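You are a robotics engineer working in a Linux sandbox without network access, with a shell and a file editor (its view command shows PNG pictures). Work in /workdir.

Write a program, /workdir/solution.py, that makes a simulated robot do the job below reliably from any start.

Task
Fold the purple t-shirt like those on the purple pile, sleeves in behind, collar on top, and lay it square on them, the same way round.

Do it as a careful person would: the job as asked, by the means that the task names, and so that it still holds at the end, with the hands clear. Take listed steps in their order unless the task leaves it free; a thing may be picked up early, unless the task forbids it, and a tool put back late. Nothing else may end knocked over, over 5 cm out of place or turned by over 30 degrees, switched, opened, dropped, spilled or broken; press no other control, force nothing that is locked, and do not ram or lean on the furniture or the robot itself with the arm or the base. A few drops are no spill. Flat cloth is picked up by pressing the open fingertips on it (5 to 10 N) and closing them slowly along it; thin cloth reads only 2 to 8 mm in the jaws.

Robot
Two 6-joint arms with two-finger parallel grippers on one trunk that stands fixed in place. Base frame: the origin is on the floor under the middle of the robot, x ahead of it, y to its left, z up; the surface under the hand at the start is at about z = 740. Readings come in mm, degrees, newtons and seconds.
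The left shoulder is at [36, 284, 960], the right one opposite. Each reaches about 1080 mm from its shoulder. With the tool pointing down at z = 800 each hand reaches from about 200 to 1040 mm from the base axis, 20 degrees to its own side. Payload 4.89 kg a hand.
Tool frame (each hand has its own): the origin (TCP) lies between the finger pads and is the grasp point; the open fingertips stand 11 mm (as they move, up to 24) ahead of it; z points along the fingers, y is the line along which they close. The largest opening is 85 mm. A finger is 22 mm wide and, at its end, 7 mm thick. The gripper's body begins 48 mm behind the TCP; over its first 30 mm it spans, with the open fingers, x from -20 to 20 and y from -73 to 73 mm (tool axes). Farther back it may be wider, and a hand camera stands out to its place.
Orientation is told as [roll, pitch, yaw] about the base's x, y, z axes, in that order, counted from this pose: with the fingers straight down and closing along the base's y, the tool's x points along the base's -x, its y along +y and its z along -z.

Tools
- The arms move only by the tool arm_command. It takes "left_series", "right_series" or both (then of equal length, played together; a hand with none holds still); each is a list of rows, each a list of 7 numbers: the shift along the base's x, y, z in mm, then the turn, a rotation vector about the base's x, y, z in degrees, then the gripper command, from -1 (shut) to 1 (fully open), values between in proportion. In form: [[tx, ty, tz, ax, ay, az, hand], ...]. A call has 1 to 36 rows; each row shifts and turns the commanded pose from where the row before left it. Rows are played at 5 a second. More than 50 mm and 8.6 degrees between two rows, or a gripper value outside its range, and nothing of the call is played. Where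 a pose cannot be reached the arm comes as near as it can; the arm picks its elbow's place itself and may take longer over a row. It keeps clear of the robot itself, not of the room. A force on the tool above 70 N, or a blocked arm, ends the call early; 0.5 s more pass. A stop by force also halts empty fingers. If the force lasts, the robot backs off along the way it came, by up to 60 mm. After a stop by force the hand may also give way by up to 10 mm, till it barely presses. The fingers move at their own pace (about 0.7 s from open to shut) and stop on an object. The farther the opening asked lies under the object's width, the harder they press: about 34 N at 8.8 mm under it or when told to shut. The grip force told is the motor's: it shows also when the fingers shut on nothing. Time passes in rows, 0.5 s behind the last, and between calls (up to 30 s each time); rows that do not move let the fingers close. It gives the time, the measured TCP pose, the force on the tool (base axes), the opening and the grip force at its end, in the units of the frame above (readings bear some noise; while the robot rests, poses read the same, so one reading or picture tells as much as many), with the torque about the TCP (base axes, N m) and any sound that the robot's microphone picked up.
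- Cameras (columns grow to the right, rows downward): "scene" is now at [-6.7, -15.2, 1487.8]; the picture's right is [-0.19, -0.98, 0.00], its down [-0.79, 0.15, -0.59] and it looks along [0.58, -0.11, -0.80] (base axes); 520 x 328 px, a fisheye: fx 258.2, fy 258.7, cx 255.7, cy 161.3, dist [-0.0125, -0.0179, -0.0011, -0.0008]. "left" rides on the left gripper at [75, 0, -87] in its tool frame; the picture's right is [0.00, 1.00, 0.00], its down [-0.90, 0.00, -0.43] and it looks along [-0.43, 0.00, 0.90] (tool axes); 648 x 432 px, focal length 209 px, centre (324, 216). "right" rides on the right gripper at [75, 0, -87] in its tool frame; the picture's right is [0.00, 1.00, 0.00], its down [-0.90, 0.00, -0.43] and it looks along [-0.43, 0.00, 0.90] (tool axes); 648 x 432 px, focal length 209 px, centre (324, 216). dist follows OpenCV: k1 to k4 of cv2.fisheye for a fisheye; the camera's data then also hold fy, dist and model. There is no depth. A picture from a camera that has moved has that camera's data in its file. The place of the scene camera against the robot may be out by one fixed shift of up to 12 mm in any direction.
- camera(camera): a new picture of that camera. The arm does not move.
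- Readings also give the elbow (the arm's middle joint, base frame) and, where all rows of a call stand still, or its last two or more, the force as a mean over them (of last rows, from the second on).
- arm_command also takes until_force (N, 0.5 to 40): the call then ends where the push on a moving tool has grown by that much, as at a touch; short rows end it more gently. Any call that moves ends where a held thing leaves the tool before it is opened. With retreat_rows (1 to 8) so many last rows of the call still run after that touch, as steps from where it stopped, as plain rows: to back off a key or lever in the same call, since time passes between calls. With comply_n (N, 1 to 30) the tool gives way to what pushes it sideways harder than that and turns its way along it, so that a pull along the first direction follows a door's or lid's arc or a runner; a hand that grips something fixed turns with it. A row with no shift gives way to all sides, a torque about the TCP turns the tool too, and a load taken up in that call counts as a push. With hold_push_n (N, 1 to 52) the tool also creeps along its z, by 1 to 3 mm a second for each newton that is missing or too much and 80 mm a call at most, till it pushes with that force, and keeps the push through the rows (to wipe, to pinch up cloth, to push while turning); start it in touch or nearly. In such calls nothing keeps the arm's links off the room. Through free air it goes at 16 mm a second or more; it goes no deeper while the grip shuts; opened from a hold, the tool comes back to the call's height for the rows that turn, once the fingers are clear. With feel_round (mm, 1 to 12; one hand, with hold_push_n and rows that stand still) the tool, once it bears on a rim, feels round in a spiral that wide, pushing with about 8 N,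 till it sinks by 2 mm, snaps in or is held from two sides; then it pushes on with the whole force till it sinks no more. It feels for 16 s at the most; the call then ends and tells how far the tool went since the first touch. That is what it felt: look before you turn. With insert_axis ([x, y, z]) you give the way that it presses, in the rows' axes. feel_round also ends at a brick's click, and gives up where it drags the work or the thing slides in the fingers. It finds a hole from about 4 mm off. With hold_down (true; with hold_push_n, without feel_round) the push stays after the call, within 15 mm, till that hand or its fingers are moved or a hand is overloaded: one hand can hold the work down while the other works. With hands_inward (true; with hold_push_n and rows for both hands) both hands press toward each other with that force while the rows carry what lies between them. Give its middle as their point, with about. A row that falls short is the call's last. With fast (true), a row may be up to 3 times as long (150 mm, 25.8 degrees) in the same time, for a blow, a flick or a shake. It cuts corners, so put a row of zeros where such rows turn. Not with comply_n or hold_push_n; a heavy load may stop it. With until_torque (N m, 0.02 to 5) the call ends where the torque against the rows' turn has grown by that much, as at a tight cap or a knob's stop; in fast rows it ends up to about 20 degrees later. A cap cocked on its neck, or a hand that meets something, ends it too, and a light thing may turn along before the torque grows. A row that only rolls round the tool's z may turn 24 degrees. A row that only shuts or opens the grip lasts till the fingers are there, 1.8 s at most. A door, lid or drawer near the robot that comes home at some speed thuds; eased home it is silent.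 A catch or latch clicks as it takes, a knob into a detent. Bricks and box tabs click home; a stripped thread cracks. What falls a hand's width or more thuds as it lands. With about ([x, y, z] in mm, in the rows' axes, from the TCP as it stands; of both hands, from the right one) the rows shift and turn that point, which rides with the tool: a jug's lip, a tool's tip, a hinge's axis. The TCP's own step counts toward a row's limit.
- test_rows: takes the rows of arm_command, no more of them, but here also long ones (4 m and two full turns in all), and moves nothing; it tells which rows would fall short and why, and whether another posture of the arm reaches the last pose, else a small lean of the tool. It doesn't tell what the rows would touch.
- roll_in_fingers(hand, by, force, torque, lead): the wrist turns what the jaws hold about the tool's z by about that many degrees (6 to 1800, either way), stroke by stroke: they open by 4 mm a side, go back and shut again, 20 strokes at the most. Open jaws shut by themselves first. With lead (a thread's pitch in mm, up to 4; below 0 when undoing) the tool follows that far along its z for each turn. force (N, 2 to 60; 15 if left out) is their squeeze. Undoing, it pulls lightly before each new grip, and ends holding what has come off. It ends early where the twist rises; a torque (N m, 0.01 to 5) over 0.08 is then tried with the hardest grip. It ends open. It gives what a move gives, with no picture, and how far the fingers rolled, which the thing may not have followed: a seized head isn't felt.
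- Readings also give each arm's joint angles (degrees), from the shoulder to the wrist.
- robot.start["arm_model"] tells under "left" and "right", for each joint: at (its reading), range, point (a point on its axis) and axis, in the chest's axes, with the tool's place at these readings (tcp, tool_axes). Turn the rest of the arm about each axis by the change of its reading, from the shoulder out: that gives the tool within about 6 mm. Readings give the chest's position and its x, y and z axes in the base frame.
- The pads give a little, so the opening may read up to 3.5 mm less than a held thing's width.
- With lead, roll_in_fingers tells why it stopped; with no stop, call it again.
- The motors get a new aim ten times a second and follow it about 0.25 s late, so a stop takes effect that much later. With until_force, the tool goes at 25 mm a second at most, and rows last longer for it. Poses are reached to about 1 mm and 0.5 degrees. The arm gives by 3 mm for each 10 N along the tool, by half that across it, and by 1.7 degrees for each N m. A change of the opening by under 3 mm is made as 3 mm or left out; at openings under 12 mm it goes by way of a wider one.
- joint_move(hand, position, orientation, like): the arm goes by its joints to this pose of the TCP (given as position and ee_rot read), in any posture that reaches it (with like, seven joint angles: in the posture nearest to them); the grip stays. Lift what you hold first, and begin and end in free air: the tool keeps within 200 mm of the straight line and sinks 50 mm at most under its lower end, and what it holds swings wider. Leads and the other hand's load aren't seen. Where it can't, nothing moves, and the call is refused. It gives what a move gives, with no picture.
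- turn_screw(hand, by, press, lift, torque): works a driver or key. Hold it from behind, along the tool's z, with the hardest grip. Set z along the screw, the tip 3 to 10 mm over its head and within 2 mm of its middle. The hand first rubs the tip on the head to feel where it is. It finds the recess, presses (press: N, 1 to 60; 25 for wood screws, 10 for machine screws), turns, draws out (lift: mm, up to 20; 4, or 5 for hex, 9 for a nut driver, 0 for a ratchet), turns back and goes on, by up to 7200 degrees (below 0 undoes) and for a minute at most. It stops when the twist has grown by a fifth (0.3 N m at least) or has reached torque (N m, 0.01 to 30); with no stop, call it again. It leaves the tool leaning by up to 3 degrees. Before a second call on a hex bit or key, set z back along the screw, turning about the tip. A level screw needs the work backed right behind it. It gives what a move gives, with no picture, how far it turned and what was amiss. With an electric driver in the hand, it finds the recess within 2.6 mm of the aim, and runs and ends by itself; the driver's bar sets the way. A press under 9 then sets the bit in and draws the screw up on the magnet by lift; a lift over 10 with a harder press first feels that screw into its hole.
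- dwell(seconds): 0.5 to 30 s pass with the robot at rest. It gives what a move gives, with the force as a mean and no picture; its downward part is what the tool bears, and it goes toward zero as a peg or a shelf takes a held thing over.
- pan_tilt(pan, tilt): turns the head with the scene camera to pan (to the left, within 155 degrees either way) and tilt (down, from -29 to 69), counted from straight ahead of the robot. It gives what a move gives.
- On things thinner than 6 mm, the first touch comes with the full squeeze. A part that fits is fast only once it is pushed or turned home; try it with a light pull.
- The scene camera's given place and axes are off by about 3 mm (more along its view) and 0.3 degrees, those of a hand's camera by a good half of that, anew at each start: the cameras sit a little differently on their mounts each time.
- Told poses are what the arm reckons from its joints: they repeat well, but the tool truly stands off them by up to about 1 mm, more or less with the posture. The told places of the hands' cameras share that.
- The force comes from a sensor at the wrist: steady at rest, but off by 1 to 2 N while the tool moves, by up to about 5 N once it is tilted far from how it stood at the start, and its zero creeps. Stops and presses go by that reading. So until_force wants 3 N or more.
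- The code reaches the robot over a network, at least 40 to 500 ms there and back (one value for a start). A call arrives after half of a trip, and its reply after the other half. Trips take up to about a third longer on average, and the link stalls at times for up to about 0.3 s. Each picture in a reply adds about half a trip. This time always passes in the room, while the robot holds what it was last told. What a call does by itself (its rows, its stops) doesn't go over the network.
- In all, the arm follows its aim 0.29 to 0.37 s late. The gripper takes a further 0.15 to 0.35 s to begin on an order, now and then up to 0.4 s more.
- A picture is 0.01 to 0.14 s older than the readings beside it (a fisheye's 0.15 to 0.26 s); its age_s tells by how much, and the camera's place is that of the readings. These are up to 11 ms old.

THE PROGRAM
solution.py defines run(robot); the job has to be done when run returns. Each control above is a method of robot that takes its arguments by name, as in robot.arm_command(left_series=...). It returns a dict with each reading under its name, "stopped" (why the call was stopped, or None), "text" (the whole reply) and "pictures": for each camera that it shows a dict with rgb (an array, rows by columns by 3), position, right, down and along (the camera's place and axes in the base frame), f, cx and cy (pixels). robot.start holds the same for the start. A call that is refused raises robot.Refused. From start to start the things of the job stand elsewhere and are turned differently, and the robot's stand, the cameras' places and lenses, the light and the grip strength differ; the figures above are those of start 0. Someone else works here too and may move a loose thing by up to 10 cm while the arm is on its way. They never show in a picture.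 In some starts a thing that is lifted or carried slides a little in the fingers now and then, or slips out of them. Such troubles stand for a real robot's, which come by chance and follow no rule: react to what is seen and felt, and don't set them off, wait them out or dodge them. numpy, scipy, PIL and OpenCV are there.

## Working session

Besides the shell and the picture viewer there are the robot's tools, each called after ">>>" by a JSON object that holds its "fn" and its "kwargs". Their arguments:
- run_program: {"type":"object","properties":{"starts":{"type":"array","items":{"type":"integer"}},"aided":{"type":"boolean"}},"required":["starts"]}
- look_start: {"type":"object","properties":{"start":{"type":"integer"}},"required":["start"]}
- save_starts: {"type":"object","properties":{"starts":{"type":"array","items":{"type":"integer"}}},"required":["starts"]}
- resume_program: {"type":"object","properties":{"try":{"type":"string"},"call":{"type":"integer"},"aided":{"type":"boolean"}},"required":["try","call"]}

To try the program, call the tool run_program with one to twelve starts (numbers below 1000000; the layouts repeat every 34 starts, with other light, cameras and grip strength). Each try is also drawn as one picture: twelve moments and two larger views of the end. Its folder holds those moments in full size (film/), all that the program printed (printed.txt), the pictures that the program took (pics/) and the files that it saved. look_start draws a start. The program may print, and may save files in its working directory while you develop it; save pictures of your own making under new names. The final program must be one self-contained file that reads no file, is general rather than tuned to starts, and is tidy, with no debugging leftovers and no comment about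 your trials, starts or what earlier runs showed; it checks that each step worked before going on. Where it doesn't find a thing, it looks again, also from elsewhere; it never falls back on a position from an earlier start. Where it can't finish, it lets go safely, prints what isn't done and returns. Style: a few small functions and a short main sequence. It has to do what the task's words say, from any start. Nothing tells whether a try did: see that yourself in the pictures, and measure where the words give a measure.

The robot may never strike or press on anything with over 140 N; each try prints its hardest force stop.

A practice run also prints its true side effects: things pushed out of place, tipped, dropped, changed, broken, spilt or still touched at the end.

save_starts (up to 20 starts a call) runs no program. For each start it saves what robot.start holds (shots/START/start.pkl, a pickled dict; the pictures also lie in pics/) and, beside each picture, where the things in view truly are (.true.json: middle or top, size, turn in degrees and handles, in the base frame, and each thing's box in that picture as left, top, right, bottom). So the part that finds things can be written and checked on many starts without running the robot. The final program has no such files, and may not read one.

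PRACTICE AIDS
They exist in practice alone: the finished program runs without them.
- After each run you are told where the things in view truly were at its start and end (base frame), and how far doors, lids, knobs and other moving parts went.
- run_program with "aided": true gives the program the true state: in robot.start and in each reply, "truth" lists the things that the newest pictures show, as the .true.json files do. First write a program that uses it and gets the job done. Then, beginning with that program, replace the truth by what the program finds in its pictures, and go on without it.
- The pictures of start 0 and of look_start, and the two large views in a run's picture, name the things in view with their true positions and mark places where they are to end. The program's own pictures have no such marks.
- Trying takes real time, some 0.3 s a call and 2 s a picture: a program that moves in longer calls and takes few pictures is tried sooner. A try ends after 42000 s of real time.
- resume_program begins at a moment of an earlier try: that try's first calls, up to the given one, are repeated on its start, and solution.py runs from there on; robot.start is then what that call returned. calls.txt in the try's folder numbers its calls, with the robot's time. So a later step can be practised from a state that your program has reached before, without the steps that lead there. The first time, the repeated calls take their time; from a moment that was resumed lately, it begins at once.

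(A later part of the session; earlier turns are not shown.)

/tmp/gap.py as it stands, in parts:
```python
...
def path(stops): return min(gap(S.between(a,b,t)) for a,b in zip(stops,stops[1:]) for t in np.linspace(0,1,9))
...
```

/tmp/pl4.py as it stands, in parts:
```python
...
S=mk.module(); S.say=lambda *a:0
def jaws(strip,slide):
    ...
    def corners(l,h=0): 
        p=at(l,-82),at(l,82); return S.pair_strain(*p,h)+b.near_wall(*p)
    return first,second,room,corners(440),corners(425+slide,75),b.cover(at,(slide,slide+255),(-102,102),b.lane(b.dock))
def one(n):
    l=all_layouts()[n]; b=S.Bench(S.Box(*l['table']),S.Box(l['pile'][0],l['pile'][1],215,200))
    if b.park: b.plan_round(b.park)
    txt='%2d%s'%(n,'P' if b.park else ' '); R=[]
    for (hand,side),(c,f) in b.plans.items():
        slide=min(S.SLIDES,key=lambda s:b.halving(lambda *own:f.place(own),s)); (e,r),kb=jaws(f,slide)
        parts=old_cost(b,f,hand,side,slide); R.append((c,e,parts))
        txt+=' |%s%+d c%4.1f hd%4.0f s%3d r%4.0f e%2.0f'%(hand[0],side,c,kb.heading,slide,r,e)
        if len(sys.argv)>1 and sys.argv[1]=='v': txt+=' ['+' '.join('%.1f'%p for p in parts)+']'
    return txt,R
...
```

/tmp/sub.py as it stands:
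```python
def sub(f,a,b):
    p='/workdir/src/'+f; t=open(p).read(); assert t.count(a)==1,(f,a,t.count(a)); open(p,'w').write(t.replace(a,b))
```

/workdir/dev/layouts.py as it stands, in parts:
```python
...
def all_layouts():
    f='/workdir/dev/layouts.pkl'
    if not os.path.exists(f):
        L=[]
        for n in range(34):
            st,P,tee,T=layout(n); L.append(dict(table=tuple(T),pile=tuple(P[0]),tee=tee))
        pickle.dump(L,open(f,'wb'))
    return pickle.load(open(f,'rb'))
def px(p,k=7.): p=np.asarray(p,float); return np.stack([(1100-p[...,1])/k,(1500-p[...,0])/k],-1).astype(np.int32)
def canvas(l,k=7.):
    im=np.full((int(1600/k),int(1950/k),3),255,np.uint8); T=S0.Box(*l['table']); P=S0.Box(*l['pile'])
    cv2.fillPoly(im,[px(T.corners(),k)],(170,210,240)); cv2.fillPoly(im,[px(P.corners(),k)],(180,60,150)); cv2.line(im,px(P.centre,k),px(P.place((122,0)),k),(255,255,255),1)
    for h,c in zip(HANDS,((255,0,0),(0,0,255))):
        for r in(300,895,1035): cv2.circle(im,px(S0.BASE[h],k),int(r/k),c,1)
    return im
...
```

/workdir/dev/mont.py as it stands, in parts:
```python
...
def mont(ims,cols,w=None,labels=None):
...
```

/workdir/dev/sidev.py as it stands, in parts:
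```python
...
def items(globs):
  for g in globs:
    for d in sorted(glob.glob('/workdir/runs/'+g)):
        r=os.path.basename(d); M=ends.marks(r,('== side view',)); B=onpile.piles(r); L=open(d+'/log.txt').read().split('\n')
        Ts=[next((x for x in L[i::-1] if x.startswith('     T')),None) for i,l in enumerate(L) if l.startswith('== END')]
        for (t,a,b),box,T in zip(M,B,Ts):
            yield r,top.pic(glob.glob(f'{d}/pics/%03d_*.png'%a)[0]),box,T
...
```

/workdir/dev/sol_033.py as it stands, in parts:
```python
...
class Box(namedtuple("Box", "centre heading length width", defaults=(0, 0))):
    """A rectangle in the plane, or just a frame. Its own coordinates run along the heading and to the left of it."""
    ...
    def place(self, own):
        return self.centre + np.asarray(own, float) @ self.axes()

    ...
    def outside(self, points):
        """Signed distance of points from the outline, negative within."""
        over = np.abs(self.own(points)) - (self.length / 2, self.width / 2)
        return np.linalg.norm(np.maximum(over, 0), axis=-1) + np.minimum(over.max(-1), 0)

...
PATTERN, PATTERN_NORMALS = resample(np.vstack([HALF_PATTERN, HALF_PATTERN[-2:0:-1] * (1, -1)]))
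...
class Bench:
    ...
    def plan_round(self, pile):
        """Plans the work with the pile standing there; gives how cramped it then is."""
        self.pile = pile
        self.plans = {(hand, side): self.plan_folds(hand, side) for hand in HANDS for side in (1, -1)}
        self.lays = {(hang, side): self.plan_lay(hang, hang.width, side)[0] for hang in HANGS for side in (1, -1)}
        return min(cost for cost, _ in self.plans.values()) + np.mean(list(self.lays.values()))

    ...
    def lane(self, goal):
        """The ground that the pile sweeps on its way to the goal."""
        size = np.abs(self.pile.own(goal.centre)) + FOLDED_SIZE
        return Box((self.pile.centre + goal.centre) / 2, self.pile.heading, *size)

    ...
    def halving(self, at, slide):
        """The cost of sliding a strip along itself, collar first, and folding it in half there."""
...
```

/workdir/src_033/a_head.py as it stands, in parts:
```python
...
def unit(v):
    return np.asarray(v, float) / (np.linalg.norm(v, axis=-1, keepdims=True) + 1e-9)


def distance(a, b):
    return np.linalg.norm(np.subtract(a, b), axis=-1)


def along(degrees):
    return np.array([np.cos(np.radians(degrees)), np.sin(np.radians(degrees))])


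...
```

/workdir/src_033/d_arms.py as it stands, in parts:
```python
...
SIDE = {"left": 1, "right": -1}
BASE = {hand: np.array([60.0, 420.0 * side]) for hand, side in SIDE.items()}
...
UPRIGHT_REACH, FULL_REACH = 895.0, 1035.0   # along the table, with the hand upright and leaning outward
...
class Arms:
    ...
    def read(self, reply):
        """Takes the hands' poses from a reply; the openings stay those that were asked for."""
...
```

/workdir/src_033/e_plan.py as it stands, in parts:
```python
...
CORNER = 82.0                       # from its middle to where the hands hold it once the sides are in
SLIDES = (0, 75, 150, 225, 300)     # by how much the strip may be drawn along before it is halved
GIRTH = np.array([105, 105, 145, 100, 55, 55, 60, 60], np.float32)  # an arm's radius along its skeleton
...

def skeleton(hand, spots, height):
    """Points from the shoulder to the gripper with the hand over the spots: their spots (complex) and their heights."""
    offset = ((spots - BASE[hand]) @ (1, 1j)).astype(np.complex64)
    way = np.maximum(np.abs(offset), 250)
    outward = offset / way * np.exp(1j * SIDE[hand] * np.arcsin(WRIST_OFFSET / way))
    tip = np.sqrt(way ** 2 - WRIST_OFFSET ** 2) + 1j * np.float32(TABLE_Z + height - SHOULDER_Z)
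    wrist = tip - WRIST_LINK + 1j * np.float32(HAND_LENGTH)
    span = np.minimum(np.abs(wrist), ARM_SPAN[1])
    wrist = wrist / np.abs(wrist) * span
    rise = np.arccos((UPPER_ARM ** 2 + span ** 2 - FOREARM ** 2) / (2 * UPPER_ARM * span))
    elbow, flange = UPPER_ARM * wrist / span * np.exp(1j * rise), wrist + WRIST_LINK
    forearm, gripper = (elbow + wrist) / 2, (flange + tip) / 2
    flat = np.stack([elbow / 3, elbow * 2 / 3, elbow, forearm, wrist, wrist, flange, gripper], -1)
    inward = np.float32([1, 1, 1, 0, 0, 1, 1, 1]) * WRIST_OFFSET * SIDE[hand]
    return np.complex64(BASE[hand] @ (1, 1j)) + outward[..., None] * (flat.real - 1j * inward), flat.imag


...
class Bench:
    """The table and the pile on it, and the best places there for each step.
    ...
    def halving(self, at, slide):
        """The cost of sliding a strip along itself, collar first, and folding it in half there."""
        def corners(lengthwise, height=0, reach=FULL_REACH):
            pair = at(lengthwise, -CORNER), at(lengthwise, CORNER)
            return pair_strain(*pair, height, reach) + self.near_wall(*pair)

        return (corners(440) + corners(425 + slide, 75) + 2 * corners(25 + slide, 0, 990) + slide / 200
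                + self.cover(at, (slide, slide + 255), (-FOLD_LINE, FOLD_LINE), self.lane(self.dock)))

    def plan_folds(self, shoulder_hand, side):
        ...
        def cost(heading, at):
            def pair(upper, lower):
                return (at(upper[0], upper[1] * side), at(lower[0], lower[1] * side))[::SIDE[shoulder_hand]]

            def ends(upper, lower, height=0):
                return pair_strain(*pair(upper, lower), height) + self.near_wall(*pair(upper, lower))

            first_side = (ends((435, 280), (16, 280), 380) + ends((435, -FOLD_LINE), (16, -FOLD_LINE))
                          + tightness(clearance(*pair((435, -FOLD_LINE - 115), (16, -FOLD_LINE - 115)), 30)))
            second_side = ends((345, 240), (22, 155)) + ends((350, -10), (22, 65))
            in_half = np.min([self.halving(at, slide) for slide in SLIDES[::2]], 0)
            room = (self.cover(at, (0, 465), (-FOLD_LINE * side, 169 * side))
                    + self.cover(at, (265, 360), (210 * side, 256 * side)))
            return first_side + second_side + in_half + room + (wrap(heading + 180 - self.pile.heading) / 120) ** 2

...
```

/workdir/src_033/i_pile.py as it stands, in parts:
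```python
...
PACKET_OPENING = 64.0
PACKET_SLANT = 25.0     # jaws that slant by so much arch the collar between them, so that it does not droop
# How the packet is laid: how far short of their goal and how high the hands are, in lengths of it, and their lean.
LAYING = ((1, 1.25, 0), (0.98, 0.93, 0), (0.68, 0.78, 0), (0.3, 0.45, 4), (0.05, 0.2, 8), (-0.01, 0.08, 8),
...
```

```bash
cd /workdir; cat /tmp/sub.py; grep -h "op4 reads" runs/02[3-4]_*/log.txt runs/03[0-2]_*/log.txt | awk '{print $4,$5}' | tr '\n' ' '; echo; python3 - <<'E'
import sys; sys.path.insert(0,'/tmp')
from sub import sub
sub('src/e_plan.py','''SLIDES = (''','''PACKET_SLANT = 25.0                 # jaws that slant by so much there arch the collar, so that it does not droop
SLIDES = (''')
sub('src/i_pile.py','''PACKET_SLANT = 25.0     # jaws that slant by so much arch the collar between them, so that it does not droop
''','')
sub('src/e_plan.py','''def skeleton(''','''def overreach(hand, spots, ways):
    """The cost of jaws that are to close along those ways, which they cannot do lengthwise of an outstretched arm."""
    beyond = np.clip((distance(spots, BASE[hand]) - UPRIGHT_REACH + 30) / 10, 0, 4.5)
    return beyond * np.sum(unit(spots - BASE[hand]) * ways, -1) ** 2


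def skeleton(''')
sub('src/e_plan.py','''        return (corners(440) + corners(425 + slide, 75) + 2 * corners(25 + slide, 0, 990) + slide / 200
''','''        taking = sum(overreach(hand, at(43 + slide, -side * CORNER), at(*along(side * PACKET_SLANT)) - at(0, 0))
                     for hand, side in SIDE.items())
        return (corners(440) + corners(425 + slide, 75) + 2 * corners(25 + slide, 0, 990) + taking + slide / 200
''')
sub('src/e_plan.py','for slide in SLIDES[::2]]','for slide in SLIDES]')
E
time python3 /tmp/pl4.py v | sed 's/ |/\n   /g' | awk '{printf "%s%s",$0,(NR%5==0?"\n":"")}' | cut -c1-270
```

```text
def sub(f,a,b):
    p='/workdir/src/'+f; t=open(p).read(); assert t.count(a)==1,(f,a,t.count(a)); open(p,'w').write(t.replace(a,b))
[12.8, 8.4] [12.1, 8.8] [10.3, 9.2] [11.8, 8.7] [13.3, 11.5] [14.8, 11.1] [13.3, 7.8] [8.8, 11.2] [11.2, 12.0] [16.3, 11.6] [8.7, 10.4] [9.9, 12.2] [13.6, 12.9] [10.5, 9.2] [6.4, 10.0] [9.6, 11.6] [9.6, 9.2] [13.2, 11.1] [13.2, 12.8] [10.5, 11.5] [10.3, 11.8] [12.5, 9.5] [9.1, 10.3] [13.3, 10.3] [9.8, 10.1] [10.5, 9.4] [6.4, 8.3] [6.6, 9.1] [11.2, 12.0] [9.0, 10.9] [10.9, 8.0] [11.2, 8.3] [8.5, 8.8] [6.5, 8.4] [10.4, 10.4] [8.1, 9.3] [8.4, 8.9] [8.8, 11.2] 
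 0    l+1 c 0.2 hd -30 s  0 r 741 e 0 [0.1 0.0 0.0 0.0 0.0 0.0]   l-1 c 0.7 hd -10 s  0 r 769 e 0 [0.6 0.0 0.0 0.0 0.0 0.0]   r+1 c 0.9 hd  50 s150 r 811 e 0 [0.0 0.0 0.0 0.0 0.0 0.0]   r-1 c 1.1 hd  50 s 75 r 888 e 0 [0.0 0.0 0.1 0.0 0.0 0.0]
 1P   l+1 c 2.9 hd -30 s150 r 850 e 0 [1.1 0.0 0.8 0.0 0.0 0.1]   l-1 c28.8 hd -40 s 75 r 825 e 0 [4.3 0.1 9.3 0.0 0.0 14.7]   r+1 c 4.0 hd  50 s150 r 897 e28 [0.9 0.1 0.8 0.0 0.2 0.2]   r-1 c 5.5 hd  40 s150 r 962 e48 [1.0 0.0 1.6 0.0 0.0 0.0]
 2    l+1 c 1.1 hd -20 s  0 r 852 e 0 [0.9 0.0 0.1 0.0 0.0 0.0]   l-1 c 4.7 hd -10 s  0 r 746 e 0 [1.0 0.1 1.7 0.0 0.0 1.9]   r+1 c 2.2 hd  70 s150 r 877 e 0 [0.0 0.0 0.2 0.0 0.6 0.0]   r-1 c 2.9 hd  60 s150 r 931 e42 [0.0 0.0 0.3 0.0 0.5 0.0]
 3    l+1 c 2.6 hd -40 s225 r 732 e 0 [0.8 0.0 0.0 0.0 0.4 0.0]   l-1 c 5.8 hd -50 s150 r 613 e 0 [0.8 0.0 2.9 0.0 0.3 0.7]   r+1 c 3.8 hd  50 s150 r 911 e32 [0.9 0.1 1.2 0.0 0.1 0.0]   r-1 c 2.5 hd  40 s225 r 842 e 0 [0.8 0.0 0.0 0.0 0.4 0.0]
 4    l+1 c 0.5 hd -30 s  0 r 765 e 0 [0.2 0.0 0.1 0.0 0.0 0.0]   l-1 c 1.6 hd -20 s  0 r 754 e 0 [0.9 0.1 0.4 0.0 0.0 0.1]   r+1 c 1.4 hd  60 s150 r 817 e 0 [0.0 0.0 0.4 0.0 0.0 0.0]   r-1 c 2.2 hd  60 s150 r 884 e 0 [0.0 0.0 0.2 0.0 0.6 0.0]
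 5    l+1 c 0.9 hd -30 s  0 r 814 e 0 [0.5 0.0 0.0 0.1 0.1 0.0]   l-1 c 2.8 hd -10 s  0 r 774 e 0 [1.0 0.1 1.1 0.0 0.0 0.6]   r+1 c 1.5 hd  60 s150 r 878 e 0 [0.0 0.0 0.1 0.0 0.0 0.0]   r-1 c 2.4 hd  50 s150 r 915 e32 [0.2 0.0 0.4 0.0 0.0 0.0]
 6P   l+1 c14.7 hd -40 s 75 r 944 e47 [7.7 0.0 3.8 0.2 0.4 0.6]   l-1 c81.8 hd -50 s  0 r 955 e47 [43.4 0.6 12.7 2.7 1.6 19.4]   r+1 c11.2 hd  40 s  0 r 960 e42 [2.6 0.1 4.7 0.0 0.0 1.5]   r-1 c10.3 hd  40 s  0 r 971 e54 [0.5 0.0 4.6 0.1 0.0 2.6]
 7    l+1 c 6.6 hd -30 s 75 r 851 e 0 [0.9 0.0 4.6 0.0 0.0 0.0]   l-1 c31.7 hd -10 s  0 r 781 e 0 [7.1 0.6 21.1 0.0 0.0 2.8]   r+1 c 3.7 hd  50 s150 r 940 e41 [1.0 0.1 0.4 0.0 0.0 0.0]   r-1 c 3.1 hd  50 s300 r 870 e 0 [0.4 0.0 0.0 0.0 0.5 0.3]
 8    l+1 c 0.7 hd -20 s  0 r 828 e 0 [0.6 0.0 0.0 0.0 0.0 0.0]   l-1 c 3.6 hd -20 s  0 r 710 e 0 [1.3 0.1 1.6 0.2 0.0 0.3]   r+1 c 1.8 hd  70 s150 r 873 e 0 [0.0 0.0 0.0 0.0 0.5 0.0]   r-1 c 2.7 hd  60 s150 r 924 e40 [0.2 0.0 0.2 0.0 0.4 0.0]
 9    l+1 c 1.7 hd -20 s  0 r 848 e 0 [0.9 0.0 0.1 0.3 0.2 0.0]   l-1 c11.7 hd   0 s  0 r 752 e 0 [6.2 0.6 2.2 0.5 0.0 2.1]   r+1 c 2.4 hd  70 s150 r 885 e 0 [0.5 0.0 0.3 0.0 0.2 0.0]   r-1 c 5.6 hd  60 s150 r 969 e55 [0.0 0.0 2.1 0.1 0.6 0.0]
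10    l+1 c 0.9 hd -20 s  0 r 835 e 0 [0.7 0.0 0.1 0.0 0.0 0.0]   l-1 c 2.6 hd -30 s  0 r 776 e 0 [1.3 0.1 0.5 0.0 0.0 0.6]   r+1 c 1.6 hd  60 s150 r 882 e 0 [0.0 0.0 0.2 0.0 0.1 0.0]   r-1 c 2.3 hd  60 s150 r 916 e37 [0.2 0.0 0.0 0.0 0.4 0.0]
11    l+1 c 0.5 hd -30 s  0 r 770 e 0 [0.2 0.0 0.1 0.0 0.0 0.0]   l-1 c 1.7 hd -10 s  0 r 764 e 0 [0.9 0.1 0.5 0.0 0.0 0.2]   r+1 c 1.3 hd  60 s150 r 852 e 0 [0.0 0.0 0.1 0.0 0.1 0.0]   r-1 c 2.0 hd  60 s150 r 886 e 0 [0.0 0.0 0.0 0.0 0.6 0.0]
12    l+1 c 7.4 hd -20 s  0 r 863 e 0 [0.9 0.0 6.1 0.0 0.0 0.1]   l-1 c26.4 hd -10 s 75 r 708 e 0 [7.2 0.2 13.0 0.0 0.0 3.8]   r+1 c 2.9 hd  60 s150 r 947 e46 [0.1 0.0 0.3 0.0 0.1 0.0]   r-1 c 4.3 hd  60 s300 r 929 e39 [0.4 0.0 0.0 0.0 1.0 0.1]
13P   l+1 c 3.9 hd -30 s 75 r 813 e 0 [0.9 0.0 1.5 0.0 0.0 0.6]   l-1 c41.7 hd -40 s  0 r 902 e29 [33.8 0.4 2.7 0.1 0.1 3.9]   r+1 c 3.9 hd  40 s150 r 935 e29 [1.0 0.1 0.2 0.0 0.0 0.2]   r-1 c 6.9 hd  50 s150 r 969 e56 [0.3 0.0 2.8 0.0 0.4 0.1]
14    l+1 c 2.3 hd -30 s150 r 778 e 0 [1.0 0.0 0.5 0.0 0.0 0.0]   l-1 c 8.4 hd -50 s150 r 820 e 0 [0.9 0.0 2.7 0.1 2.0 1.8]   r+1 c 3.3 hd  50 s150 r 925 e37 [1.0 0.1 0.3 0.0 0.0 0.0]   r-1 c 2.6 hd  40 s150 r 932 e36 [0.5 0.0 0.0 0.0 0.0 0.1]
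15    l+1 c 1.1 hd -30 s  0 r 869 e 0 [0.7 0.0 0.1 0.0 0.0 0.0]   l-1 c 4.2 hd -40 s  0 r 849 e 0 [1.0 0.1 1.3 0.0 0.0 1.5]   r+1 c 1.7 hd  50 s150 r 875 e 0 [0.1 0.0 0.3 0.0 0.0 0.0]   r-1 c 2.3 hd  50 s150 r 918 e34 [0.2 0.0 0.3 0.0 0.0 0.0]
16    l+1 c15.6 hd -10 s  0 r 861 e 0 [1.2 0.0 13.5 0.4 0.0 0.3]   l-1 c41.9 hd -70 s  0 r 664 e 0 [4.2 0.1 1.7 3.5 1.4 1.7]   r+1 c 5.8 hd  60 s300 r 925 e35 [1.3 0.4 0.0 0.0 0.0 1.4]   r-1 c17.4 hd  70 s300 r 975 e50 [3.7 0.2 0.0 0.1 6.6 2.5]
17    l+1 c 0.1 hd -30 s  0 r 735 e 0 [0.0 0.0 0.0 0.0 0.0 0.0]   l-1 c 0.7 hd -20 s  0 r 807 e 0 [0.6 0.0 0.1 0.0 0.0 0.0]   r+1 c 0.9 hd  50 s 75 r 874 e 0 [0.0 0.0 0.0 0.0 0.0 0.0]   r-1 c 0.8 hd  40 s 75 r 819 e 0 [0.0 0.0 0.2 0.0 0.0 0.0]
18    l+1 c 1.2 hd -30 s 75 r 811 e 0 [0.5 0.0 0.1 0.0 0.0 0.0]   l-1 c 3.9 hd -30 s150 r 628 e 0 [1.0 0.1 2.0 0.0 0.0 0.0]   r+1 c 1.6 hd  50 s150 r 846 e 0 [0.1 0.0 0.5 0.0 0.0 0.0]   r-1 c 1.5 hd  50 s150 r 888 e 0 [0.0 0.0 0.0 0.0 0.1 0.0]
19    l+1 c13.4 hd -60 s  0 r 884 e 0 [1.0 0.0 1.2 0.6 0.6 0.0]   l-1 c67.9 hd -30 s  0 r 787 e 0 [53.8 0.9 4.9 0.9 0.7 6.5]   r+1 c 9.5 hd  80 s150 r 959 e48 [0.1 0.0 2.4 0.3 3.0 0.8]   r-1 c23.9 hd  70 s300 r 965 e48 [11.2 0.1 0.0 0.1 5.7 3.0]
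20    l+1 c 7.0 hd -30 s  0 r 851 e 0 [0.9 0.0 5.1 0.3 0.2 0.2]   l-1 c32.7 hd -10 s150 r 644 e 0 [1.2 0.1 23.9 0.0 1.6 5.1]   r+1 c 3.2 hd  60 s150 r 935 e42 [0.1 0.0 0.7 0.0 0.2 0.0]   r-1 c 4.5 hd  50 s150 r 955 e46 [0.6 0.0 1.4 0.0 0.0 0.0]
21    l+1 c 1.4 hd -30 s  0 r 864 e 0 [0.8 0.0 0.2 0.1 0.0 0.0]   l-1 c 7.0 hd -10 s  0 r 785 e 0 [1.0 0.1 4.7 0.0 0.0 1.2]   r+1 c 1.8 hd  50 s225 r 836 e 0 [0.2 0.0 0.0 0.0 0.0 0.1]   r-1 c 2.2 hd  50 s150 r 899 e26 [0.2 0.0 0.5 0.0 0.0 0.0]
22    l+1 c 0.1 hd -30 s  0 r 739 e 0 [0.1 0.0 0.0 0.0 0.0 0.0]   l-1 c 0.5 hd -20 s  0 r 831 e 0 [0.5 0.0 0.0 0.0 0.0 0.0]   r+1 c 1.0 hd  50 s 75 r 869 e 0 [0.0 0.0 0.0 0.0 0.0 0.0]   r-1 c 1.1 hd  40 s150 r 821 e 0 [0.0 0.0 0.1 0.0 0.0 0.0]
23P   l+1 c 5.1 hd -40 s 75 r 933 e42 [0.8 0.0 1.6 0.1 0.2 0.8]   l-1 c47.0 hd -50 s  0 r 945 e45 [27.5 0.3 6.1 0.9 0.8 10.0]   r+1 c 7.9 hd  50 s  0 r 965 e50 [0.5 0.0 3.6 0.0 0.0 1.1]   r-1 c 7.1 hd  30 s  0 r 962 e42 [0.6 0.0 3.7 0.0 0.0 0.5]
24    l+1 c 0.2 hd -30 s  0 r 745 e 0 [0.1 0.0 0.0 0.0 0.0 0.0]   l-1 c 0.7 hd -20 s  0 r 837 e 0 [0.5 0.0 0.1 0.0 0.0 0.0]   r+1 c 1.0 hd  50 s150 r 807 e 0 [0.0 0.0 0.0 0.0 0.0 0.0]   r-1 c 0.9 hd  40 s150 r 810 e 0 [0.0 0.0 0.0 0.0 0.0 0.0]
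25    l+1 c 0.3 hd -30 s  0 r 734 e 0 [0.1 0.0 0.1 0.1 0.1 0.0]   l-1 c 0.6 hd -30 s  0 r 777 e 0 [0.6 0.0 0.0 0.0 0.0 0.0]   r+1 c 1.2 hd  60 s150 r 847 e 0 [0.0 0.0 0.0 0.0 0.0 0.0]   r-1 c 1.2 hd  50 s150 r 845 e 0 [0.0 0.0 0.1 0.0 0.1 0.0]
26    l+1 c 0.3 hd -20 s  0 r 785 e 0 [0.3 0.0 0.0 0.0 0.0 0.0]   l-1 c 0.8 hd -20 s  0 r 696 e 0 [0.7 0.0 0.0 0.0 0.0 0.0]   r+1 c 1.2 hd  60 s150 r 833 e 0 [0.0 0.0 0.0 0.0 0.0 0.0]   r-1 c 1.6 hd  50 s150 r 866 e 0 [0.2 0.0 0.1 0.0 0.0 0.0]
27    l+1 c 2.5 hd -20 s  0 r 853 e 0 [0.9 0.0 1.5 0.0 0.0 0.0]   l-1 c 9.2 hd -10 s  0 r 740 e 0 [1.9 0.1 4.7 0.0 0.0 2.5]   r+1 c 2.6 hd  70 s150 r 911 e35 [0.0 0.0 0.0 0.0 0.6 0.0]   r-1 c 3.6 hd  60 s150 r 948 e49 [0.1 0.0 0.6 0.0 0.4 0.0]
28P   l+1 c 6.9 hd -40 s150 r 910 e32 [0.8 0.0 2.6 0.0 0.1 1.9]   l-1 c61.1 hd -50 s150 r 912 e32 [47.1 0.8 2.5 0.2 2.3 6.6]   r+1 c11.3 hd  50 s  0 r 923 e40 [1.0 0.1 4.7 0.5 0.4 2.9]   r-1 c 9.3 hd  40 s  0 r 956 e51 [0.8 0.0 4.3 0.4 0.3 1.3]
29    l+1 c 2.7 hd -20 s  0 r 842 e 0 [0.8 0.0 1.1 0.5 0.3 0.0]   l-1 c 6.1 hd -30 s  0 r 677 e 0 [0.9 0.0 2.7 0.1 0.0 2.4]   r+1 c 2.7 hd  70 s150 r 911 e35 [0.4 0.0 0.1 0.0 0.4 0.0]   r-1 c 3.2 hd  60 s150 r 945 e47 [0.0 0.0 0.4 0.0 0.4 0.0]
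30    l+1 c 0.1 hd -30 s  0 r 720 e 0 [0.0 0.0 0.0 0.0 0.0 0.0]   l-1 c 0.6 hd -10 s  0 r 760 e 0 [0.5 0.0 0.0 0.0 0.0 0.0]   r+1 c 0.9 hd  60 s 75 r 826 e 0 [0.0 0.0 0.1 0.0 0.1 0.0]   r-1 c 1.0 hd  50 s 75 r 878 e 0 [0.0 0.0 0.0 0.0 0.0 0.0]
31    l+1 c 1.4 hd -30 s 75 r 811 e 0 [0.4 0.0 0.5 0.0 0.0 0.0]   l-1 c 3.9 hd -20 s150 r 747 e 0 [0.9 0.1 1.6 0.0 0.0 0.5]   r+1 c 1.5 hd  50 s150 r 843 e 0 [0.3 0.0 0.2 0.0 0.0 0.0]   r-1 c 1.3 hd  40 s150 r 845 e 0 [0.1 0.0 0.2 0.0 0.0 0.0]
32    l+1 c12.3 hd -50 s300 r 966 e54 [1.3 0.9 0.1 0.0 0.2 6.4]   l-1 c13.5 hd -50 s300 r 951 e37 [1.0 1.1 1.9 0.0 0.0 6.4]   r+1 c73.7 hd  40 s  0 r 845 e 0 [48.6 0.7 12.1 2.0 1.0 8.7]   r-1 c24.5 hd  60 s  0 r 954 e28 [10.3 0.0 8.3 1.1 0.9 0.0]
33    l+1 c 0.8 hd -30 s  0 r 804 e 0 [0.4 0.0 0.2 0.0 0.0 0.0]   l-1 c 3.0 hd -10 s  0 r 756 e 0 [1.0 0.1 1.1 0.0 0.0 0.8]   r+1 c 1.5 hd  60 s150 r 877 e 0 [0.0 0.0 0.1 0.0 0.1 0.0]   r-1 c 2.2 hd  50 s150 r 896 e25 [0.3 0.0 0.5 0.0 0.0 0.0]
118 bad jaws 37 mean parts [0.55 0.04 0.88 0.04 0.14 0.35] max [7.7 1.1 6.1 0.6 3.  6.4]Traceback (most recent call last):
  File "<stdin>", line 3, in <module>
  File "/tmp/sub.py", line 2, in sub
    p='/workdir/src/'+f; t=open(p).read(); assert t.count(a)==1,(f,a,t.count(a)); open(p,'w').write(t.replace(a,b))
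                           ~~~~^^^
FileNotFoundError: [Errno 2] No such file or directory: '/workdir/src/src/e_plan.py'

real	3m35.752s
user	6m19.662s
sys	0m20.580s
```

```bash
cd /workdir; python3 - <<'E'
import sys; sys.path.insert(0,'/tmp')
from sub import sub
sub('e_plan.py','''SLIDES = (''','''PACKET_SLANT = 25.0                 # jaws that slant by so much there arch the collar, so that it does not droop
SLIDES = (''')
sub('i_pile.py','''PACKET_SLANT = 25.0     # jaws that slant by so much arch the collar between them, so that it does not droop
''','')
sub('e_plan.py','''def skeleton(''','''def overreach(hand, spots, ways):
    """The cost of jaws that are to close along those ways, which they cannot do lengthwise of an outstretched arm."""
    beyond = np.clip((distance(spots, BASE[hand]) - UPRIGHT_REACH + 30) / 10, 0, 4.5)
    return beyond * np.sum(unit(spots - BASE[hand]) * ways, -1) ** 2


def skeleton(''')
sub('e_plan.py','''        return (corners(440) + corners(425 + slide, 75) + 2 * corners(25 + slide, 0, 990) + slide / 200
''','''        taking = sum(overreach(hand, at(43 + slide, -side * CORNER), at(*along(side * PACKET_SLANT)) - at(0, 0))
                     for hand, side in SIDE.items())
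        return (corners(440) + corners(425 + slide, 75) + 2 * corners(25 + slide, 0, 990) + taking + slide / 200
''')
sub('e_plan.py','for slide in SLIDES[::2]]','for slide in SLIDES]')
E
python3 - <<'E'
t=open('/tmp/pl4.py').read()
t=t.replace("def one(n):\n","def one(n):\n    S.Bench.plan_lay=lambda *a:(20 if n in(1,6,13,23,28) else -50,0)\n")
t=t.replace("txt+=' |%s%+d c%4.1f hd%4.0f s%3d r%4.0f e%2.0f'%(hand[0],side,c,kb.heading,slide,r,e)","\n        if c>min(v[0] for v in b.plans.values())+8: continue\n        txt+=' |%s%+d c%.1f hd%.0f s%d r%.0f e%.0f'%(hand[0],side,c,kb.heading,slide,r,e)")
t=t.replace("txt+=' ['+' '.join('%.1f'%p for p in parts)+']'","txt+=' '+','.join('%s%.1f'%(k,p) for k,p in zip('FSRGDC',parts) if p>0.95)")
open('/tmp/pl4.py','w').write(t)
E
time python3 /tmp/pl4.py v
```

```text
 0  |l+1 c0.2 hd-30 s0 r741 e0  |l-1 c0.7 hd-10 s0 r769 e0  |r+1 c0.9 hd50 s150 r811 e0  |r-1 c1.1 hd50 s150 r814 e0 
 1P |l+1 c2.9 hd-30 s150 r850 e0 F1.1 |r+1 c5.6 hd50 s150 r869 e0 R1.9,C1.1 |r-1 c9.7 hd40 s150 r962 e48 F1.0,R1.6
 2  |l+1 c1.1 hd-20 s0 r852 e0  |l-1 c4.7 hd-10 s0 r746 e0 F1.0,R1.7,C1.9 |r+1 c2.9 hd70 s150 r857 e0  |r-1 c4.3 hd60 s225 r876 e0 
 3  |l+1 c2.2 hd-40 s225 r856 e0  |l-1 c5.3 hd-50 s225 r585 e0 R1.2,C1.7 |r+1 c5.3 hd50 s225 r853 e0 R1.2,C1.7 |r-1 c2.1 hd40 s225 r865 e0 
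 4  |l+1 c0.5 hd-30 s0 r765 e0  |l-1 c1.6 hd-20 s0 r754 e0  |r+1 c1.4 hd60 s150 r817 e0  |r-1 c2.4 hd60 s150 r866 e0 
 5  |l+1 c0.9 hd-30 s0 r814 e0  |l-1 c2.8 hd-10 s0 r774 e0 F1.0,R1.1 |r+1 c1.5 hd60 s150 r859 e0  |r-1 c3.0 hd50 s150 r860 e0 R1.7
 6P |l+1 c14.9 hd-30 s225 r777 e0 F1.8,R4.7,C7.2 |r+1 c14.6 hd50 s75 r942 e44 F1.0,R3.9,C2.8 |r-1 c14.6 hd40 s0 r971 e54 R4.6,C2.6
 7  |l+1 c6.1 hd-30 s75 r851 e0 R4.6 |r+1 c4.2 hd50 s225 r867 e0 F1.0 |r-1 c3.6 hd50 s300 r870 e0 
 8  |l+1 c0.7 hd-20 s0 r828 e0  |l-1 c3.6 hd-20 s0 r710 e0 F1.3,R1.6 |r+1 c2.0 hd70 s150 r853 e0  |r-1 c3.6 hd60 s225 r852 e0 D1.2
 9  |l+1 c1.7 hd-20 s0 r848 e0  |r+1 c2.6 hd70 s150 r865 e0 R1.0 |r-1 c9.3 hd60 s225 r931 e42 C1.1
10  |l+1 c0.9 hd-20 s0 r835 e0  |l-1 c2.6 hd-30 s0 r776 e0 F1.3 |r+1 c1.9 hd60 s225 r827 e0  |r-1 c3.5 hd60 s225 r844 e0 D1.7
11  |l+1 c0.5 hd-30 s0 r770 e0  |l-1 c1.7 hd-10 s0 r764 e0  |r+1 c1.3 hd60 s150 r852 e0  |r-1 c2.5 hd50 s150 r852 e0 R1.2
12  |l+1 c7.4 hd-20 s0 r863 e0 R6.1 |r+1 c3.2 hd50 s300 r848 e0  |r-1 c6.8 hd50 s225 r857 e0 R2.2,C2.4
13P |l+1 c3.9 hd-30 s75 r813 e0 R1.5 |r+1 c7.7 hd40 s150 r935 e29 F1.0 |r-1 c9.8 hd50 s225 r970 e56 
14  |l+1 c2.3 hd-30 s150 r778 e0 F1.0 |l-1 c8.4 hd-50 s150 r820 e0 R2.7,D2.0,C1.8 |r+1 c3.6 hd50 s225 r852 e0 F1.0 |r-1 c2.6 hd40 s225 r837 e0 
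15  |l+1 c1.2 hd-30 s0 r845 e0  |l-1 c4.2 hd-40 s0 r849 e0 F1.0,R1.3,C1.5 |r+1 c1.6 hd50 s225 r836 e0  |r-1 c2.4 hd50 s225 r865 e0 
16  |l+1 c15.6 hd-10 s0 r861 e0 F1.2,R13.5 |r+1 c9.4 hd70 s225 r941 e44  |r-1 c17.3 hd70 s225 r972 e51 F2.7,R1.1,D4.0,C1.2
17  |l+1 c0.1 hd-30 s0 r735 e0  |l-1 c0.7 hd-20 s0 r807 e0  |r+1 c0.7 hd50 s75 r840 e0  |r-1 c0.7 hd40 s75 r819 e0 
18  |l+1 c1.1 hd-30 s75 r811 e0  |l-1 c3.9 hd-30 s150 r628 e0 F1.0,R2.0 |r+1 c1.6 hd50 s150 r846 e0  |r-1 c1.7 hd50 s225 r850 e0 
19  |l+1 c15.0 hd-60 s0 r884 e0 F1.0,R1.2 |r+1 c11.0 hd70 s225 r966 e52 C1.3 |r-1 c17.3 hd60 s225 r973 e54 R2.9,C5.7
20  |l+1 c7.0 hd-30 s0 r851 e0 R5.1 |r+1 c3.8 hd60 s300 r861 e0  |r-1 c7.2 hd50 s225 r882 e0 R1.4,C1.8
21  |l+1 c1.4 hd-30 s0 r864 e0  |l-1 c7.0 hd-10 s0 r785 e0 F1.0,R4.7,C1.2 |r+1 c1.6 hd50 s225 r836 e0  |r-1 c2.4 hd50 s225 r860 e0 
22  |l+1 c0.1 hd-30 s0 r739 e0  |l-1 c0.5 hd-20 s0 r831 e0  |r+1 c0.7 hd50 s75 r834 e0  |r-1 c0.9 hd50 s75 r855 e0 
23P |l+1 c5.1 hd-40 s150 r861 e0 R1.6 |r+1 c9.6 hd50 s75 r941 e42 R1.3 |r-1 c11.1 hd30 s0 r962 e42 R3.7
24  |l+1 c0.2 hd-30 s0 r745 e0  |l-1 c0.7 hd-20 s0 r837 e0  |r+1 c0.7 hd40 s75 r834 e0  |r-1 c0.8 hd40 s75 r864 e0 
25  |l+1 c0.3 hd-30 s0 r734 e0  |l-1 c0.6 hd-30 s0 r777 e0  |r+1 c1.2 hd60 s150 r847 e0  |r-1 c1.2 hd50 s150 r845 e0 
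26  |l+1 c0.3 hd-20 s0 r785 e0  |l-1 c0.8 hd-20 s0 r696 e0  |r+1 c1.2 hd60 s150 r833 e0  |r-1 c1.7 hd50 s150 r866 e0 
27  |l+1 c2.5 hd-20 s0 r853 e0 R1.5 |l-1 c9.2 hd-10 s0 r740 e0 F1.9,R4.7,C2.5 |r+1 c2.2 hd60 s225 r859 e0  |r-1 c5.3 hd60 s225 r858 e0 C1.4
28P |l+1 c7.3 hd-40 s225 r861 e0 R2.5,C2.3 |r-1 c13.7 hd40 s0 r956 e51 R4.3,C1.3
29  |l+1 c2.7 hd-20 s0 r842 e0 R1.1 |l-1 c6.1 hd-30 s0 r677 e0 R2.7,C2.4 |r+1 c3.4 hd70 s225 r839 e0 D1.0 |r-1 c5.5 hd60 s225 r874 e0 D1.7
30  |l+1 c0.1 hd-30 s0 r720 e0  |l-1 c0.6 hd-10 s0 r760 e0  |r+1 c0.7 hd50 s75 r840 e0  |r-1 c0.8 hd50 s75 r842 e0 
31  |l+1 c1.1 hd-30 s75 r834 e0  |l-1 c3.9 hd-20 s150 r747 e0 R1.6 |r+1 c1.5 hd50 s150 r843 e0  |r-1 c1.3 hd40 s150 r845 e0 
32  |l+1 c16.7 hd-50 s300 r966 e54 F1.3,C6.4 |l-1 c13.3 hd-40 s225 r960 e33 F1.5,S1.0,R1.9,C2.6
33  |l+1 c0.8 hd-30 s0 r804 e0  |l-1 c3.0 hd-10 s0 r756 e0 F1.0,R1.1 |r+1 c1.5 hd60 s150 r859 e0  |r-1 c2.5 hd50 s225 r858 e0 
113 bad jaws 9 mean parts [0.51 0.04 0.75 0.03 0.18 0.49] max [1.8 1.  6.1 0.6 1.7 7.2]
real	2m7.403s
user	3m57.283s
sys	0m5.009s
```

```bash
cd /workdir; cat > /tmp/pl5.py <<'E'
import sys;sys.path[:0]=['/tmp']
from pl4 import *
import importlib.util,cv2
from layouts import canvas,px,mont
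sp=importlib.util.spec_from_file_location('old','/workdir/dev/sol_033.py'); O=importlib.util.module_from_spec(sp); sp.loader.exec_module(O)
def two(n):
    l=all_layouts()[n]; txt=''; ims=[]
    for M in (O,S):
        M.Bench.plan_lay=lambda *a:(20 if n in(1,6,13,23,28) else -50,0)
        b=M.Bench(M.Box(*l['table']),M.Box(l['pile'][0],l['pile'][1],215,200))
        if b.park: b.plan_round(b.park)
        txt+='\n%2d %s'%(n,'old' if M is O else 'new'); im=canvas(l,5.)
        cv2.polylines(im,[px(b.lane(b.dock).corners(),5.)],True,(180,60,150),1)
        for (hand,side),(c,f) in b.plans.items():
            if c>min(v[0] for v in b.plans.values())+6: continue
            s=min(M.SLIDES,key=lambda s:b.halving(lambda *own:f.place(own),s)); (e,r),kb=jaws(f,s); H=f.place([(425+s,82),(425+s,-82)])
            P=kb.place([(a,c_) for a in (-115,0,115) for c_ in (-104,0,104)])
            txt+=' |%s%+d c%.1f s%d e%.0f hands out %.0f x%.0f pk edge %.0f lane %.0f'%(hand[0],side,c,s,e,b.table.outside(H).max(),H[:,0].min(),-b.table.outside(P).max(),b.lane(b.dock).outside(P).min())
            col=(255,0,0) if hand=='left' else (0,0,255) if side>0 else (0,120,0)
            cv2.polylines(im,[px(f.place(S.PATTERN[S.PATTERN[:,1]*side>-102]),5.)],True,col,1); cv2.polylines(im,[px(kb.corners(),5.)],True,col,2)
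            for h in H: cv2.circle(im,px(h,5.),4,col,-1)
        ims.append(im)
    return txt,ims
if __name__=='__main__':
    ns=[int(a) for a in sys.argv[1:]]; out=Pool(2).map(two,ns)
    print(''.join(t for t,_ in out)); cv2.imwrite('/tmp/m.png',mont(sum((i for _,i in out),[]),4,None,[n for n in ns for _ in range(2)]))
E
rm -f /tmp/m.png; time python3 /tmp/pl5.py 6 28 32 12 20 8 3 7 16 19
```

```text
 6 old |l+1 c14.7 s75 e47 hands out 38 x531 pk edge 155 lane 58 |r+1 c11.2 s0 e42 hands out -36 x456 pk edge 36 lane 70 |r-1 c10.3 s0 e54 hands out -161 x530 pk edge 161 lane 55
 6 new |l+1 c14.9 s225 e0 hands out 185 x363 pk edge -1 lane 9 |r+1 c14.6 s75 e44 hands out -64 x449 pk edge 17 lane 61 |r-1 c14.6 s0 e54 hands out -161 x530 pk edge 161 lane 55
28 old |l+1 c6.9 s150 e32 hands out 102 x474 pk edge 90 lane 48 |r+1 c11.3 s0 e40 hands out -62 x457 pk edge -1 lane 78 |r-1 c9.3 s0 e51 hands out -163 x538 pk edge 156 lane 74
28 new |l+1 c7.3 s225 e0 hands out 152 x434 pk edge 40 lane 34
32 old |l+1 c12.3 s300 e54 hands out 188 x487 pk edge 4 lane 243 |l-1 c13.5 s300 e37 hands out 188 x347 pk edge 4 lane 44
32 new |l+1 c16.7 s300 e54 hands out 188 x487 pk edge 4 lane 243 |l-1 c13.3 s225 e33 hands out 162 x359 pk edge 30 lane 94
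12 old |l+1 c7.4 s0 e0 hands out -63 x441 pk edge 239 lane 80 |r+1 c2.9 s150 e46 hands out -11 x387 pk edge 88 lane 184 |r-1 c4.3 s300 e39 hands out -62 x438 pk edge 139 lane 100
12 new |l+1 c7.4 s0 e0 hands out -63 x441 pk edge 239 lane 80 |r+1 c3.2 s300 e0 hands out 59 x317 pk edge 48 lane 97 |r-1 c6.8 s225 e0 hands out 11 x365 pk edge 96 lane 50
20 old |l+1 c7.0 s0 e0 hands out -69 x457 pk edge 228 lane 78 |r+1 c3.2 s150 e42 hands out 1 x385 pk edge 76 lane 169 |r-1 c4.5 s150 e46 hands out -50 x436 pk edge 157 lane 114
20 new |l+1 c7.0 s0 e0 hands out -69 x457 pk edge 228 lane 78 |r+1 c3.8 s300 e0 hands out 25 x361 pk edge 52 lane 89 |r-1 c7.2 s225 e0 hands out -2 x388 pk edge 109 lane 58
 8 old |l+1 c0.7 s0 e0 hands out -139 x375 pk edge 214 lane 186 |l-1 c3.6 s0 e0 hands out -64 x300 pk edge 239 lane 69 |r+1 c1.8 s150 e0 hands out -42 x278 pk edge 88 lane 217 |r-1 c2.7 s150 e40 hands out -157 x393 pk edge 236 lane 163
 8 new |l+1 c0.7 s0 e0 hands out -139 x375 pk edge 214 lane 186 |l-1 c3.6 s0 e0 hands out -64 x300 pk edge 239 lane 69 |r+1 c2.0 s150 e0 hands out -42 x278 pk edge 88 lane 192 |r-1 c3.6 s225 e0 hands out -120 x356 pk edge 198 lane 88
 3 old |l+1 c2.6 s225 e0 hands out 22 x418 pk edge 114 lane 174 |l-1 c5.8 s150 e0 hands out 53 x387 pk edge 55 lane 61 |r+1 c3.8 s150 e32 hands out 28 x412 pk edge 80 lane 278 |r-1 c2.5 s225 e0 hands out 22 x418 pk edge 114 lane 114
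 3 new |l+1 c2.2 s225 e0 hands out 22 x418 pk edge 114 lane 149 |l-1 c5.3 s225 e0 hands out 77 x363 pk edge 32 lane 44 |r+1 c5.3 s225 e0 hands out 77 x363 pk edge 32 lane 247 |r-1 c2.1 s225 e0 hands out 22 x418 pk edge 114 lane 164
 7 old |l+1 c6.6 s75 e0 hands out -10 x444 pk edge 165 lane 119 |r+1 c3.7 s150 e41 hands out 14 x426 pk edge 99 lane 181 |r-1 c3.1 s300 e0 hands out 38 x403 pk edge 75 lane 92
 7 new |l+1 c6.1 s75 e0 hands out -10 x444 pk edge 165 lane 119 |r+1 c4.2 s225 e0 hands out 64 x377 pk edge 49 lane 121 |r-1 c3.6 s300 e0 hands out 38 x403 pk edge 75 lane 92
16 old |r+1 c5.8 s300 e35 hands out 5 x333 pk edge 74 lane 70
16 new |r+1 c9.4 s225 e44 hands out -30 x368 pk edge 76 lane 94
19 old |l+1 c13.4 s0 e0 hands out -246 x566 pk edge 160 lane 122 |r+1 c9.5 s150 e48 hands out -24 x344 pk edge 37 lane 118
19 new |l+1 c15.0 s0 e0 hands out -246 x566 pk edge 160 lane 122 |r+1 c11.0 s225 e52 hands out -81 x401 pk edge 127 lane 75
real	1m3.312s
user	1m57.450s
sys	0m3.582s
```

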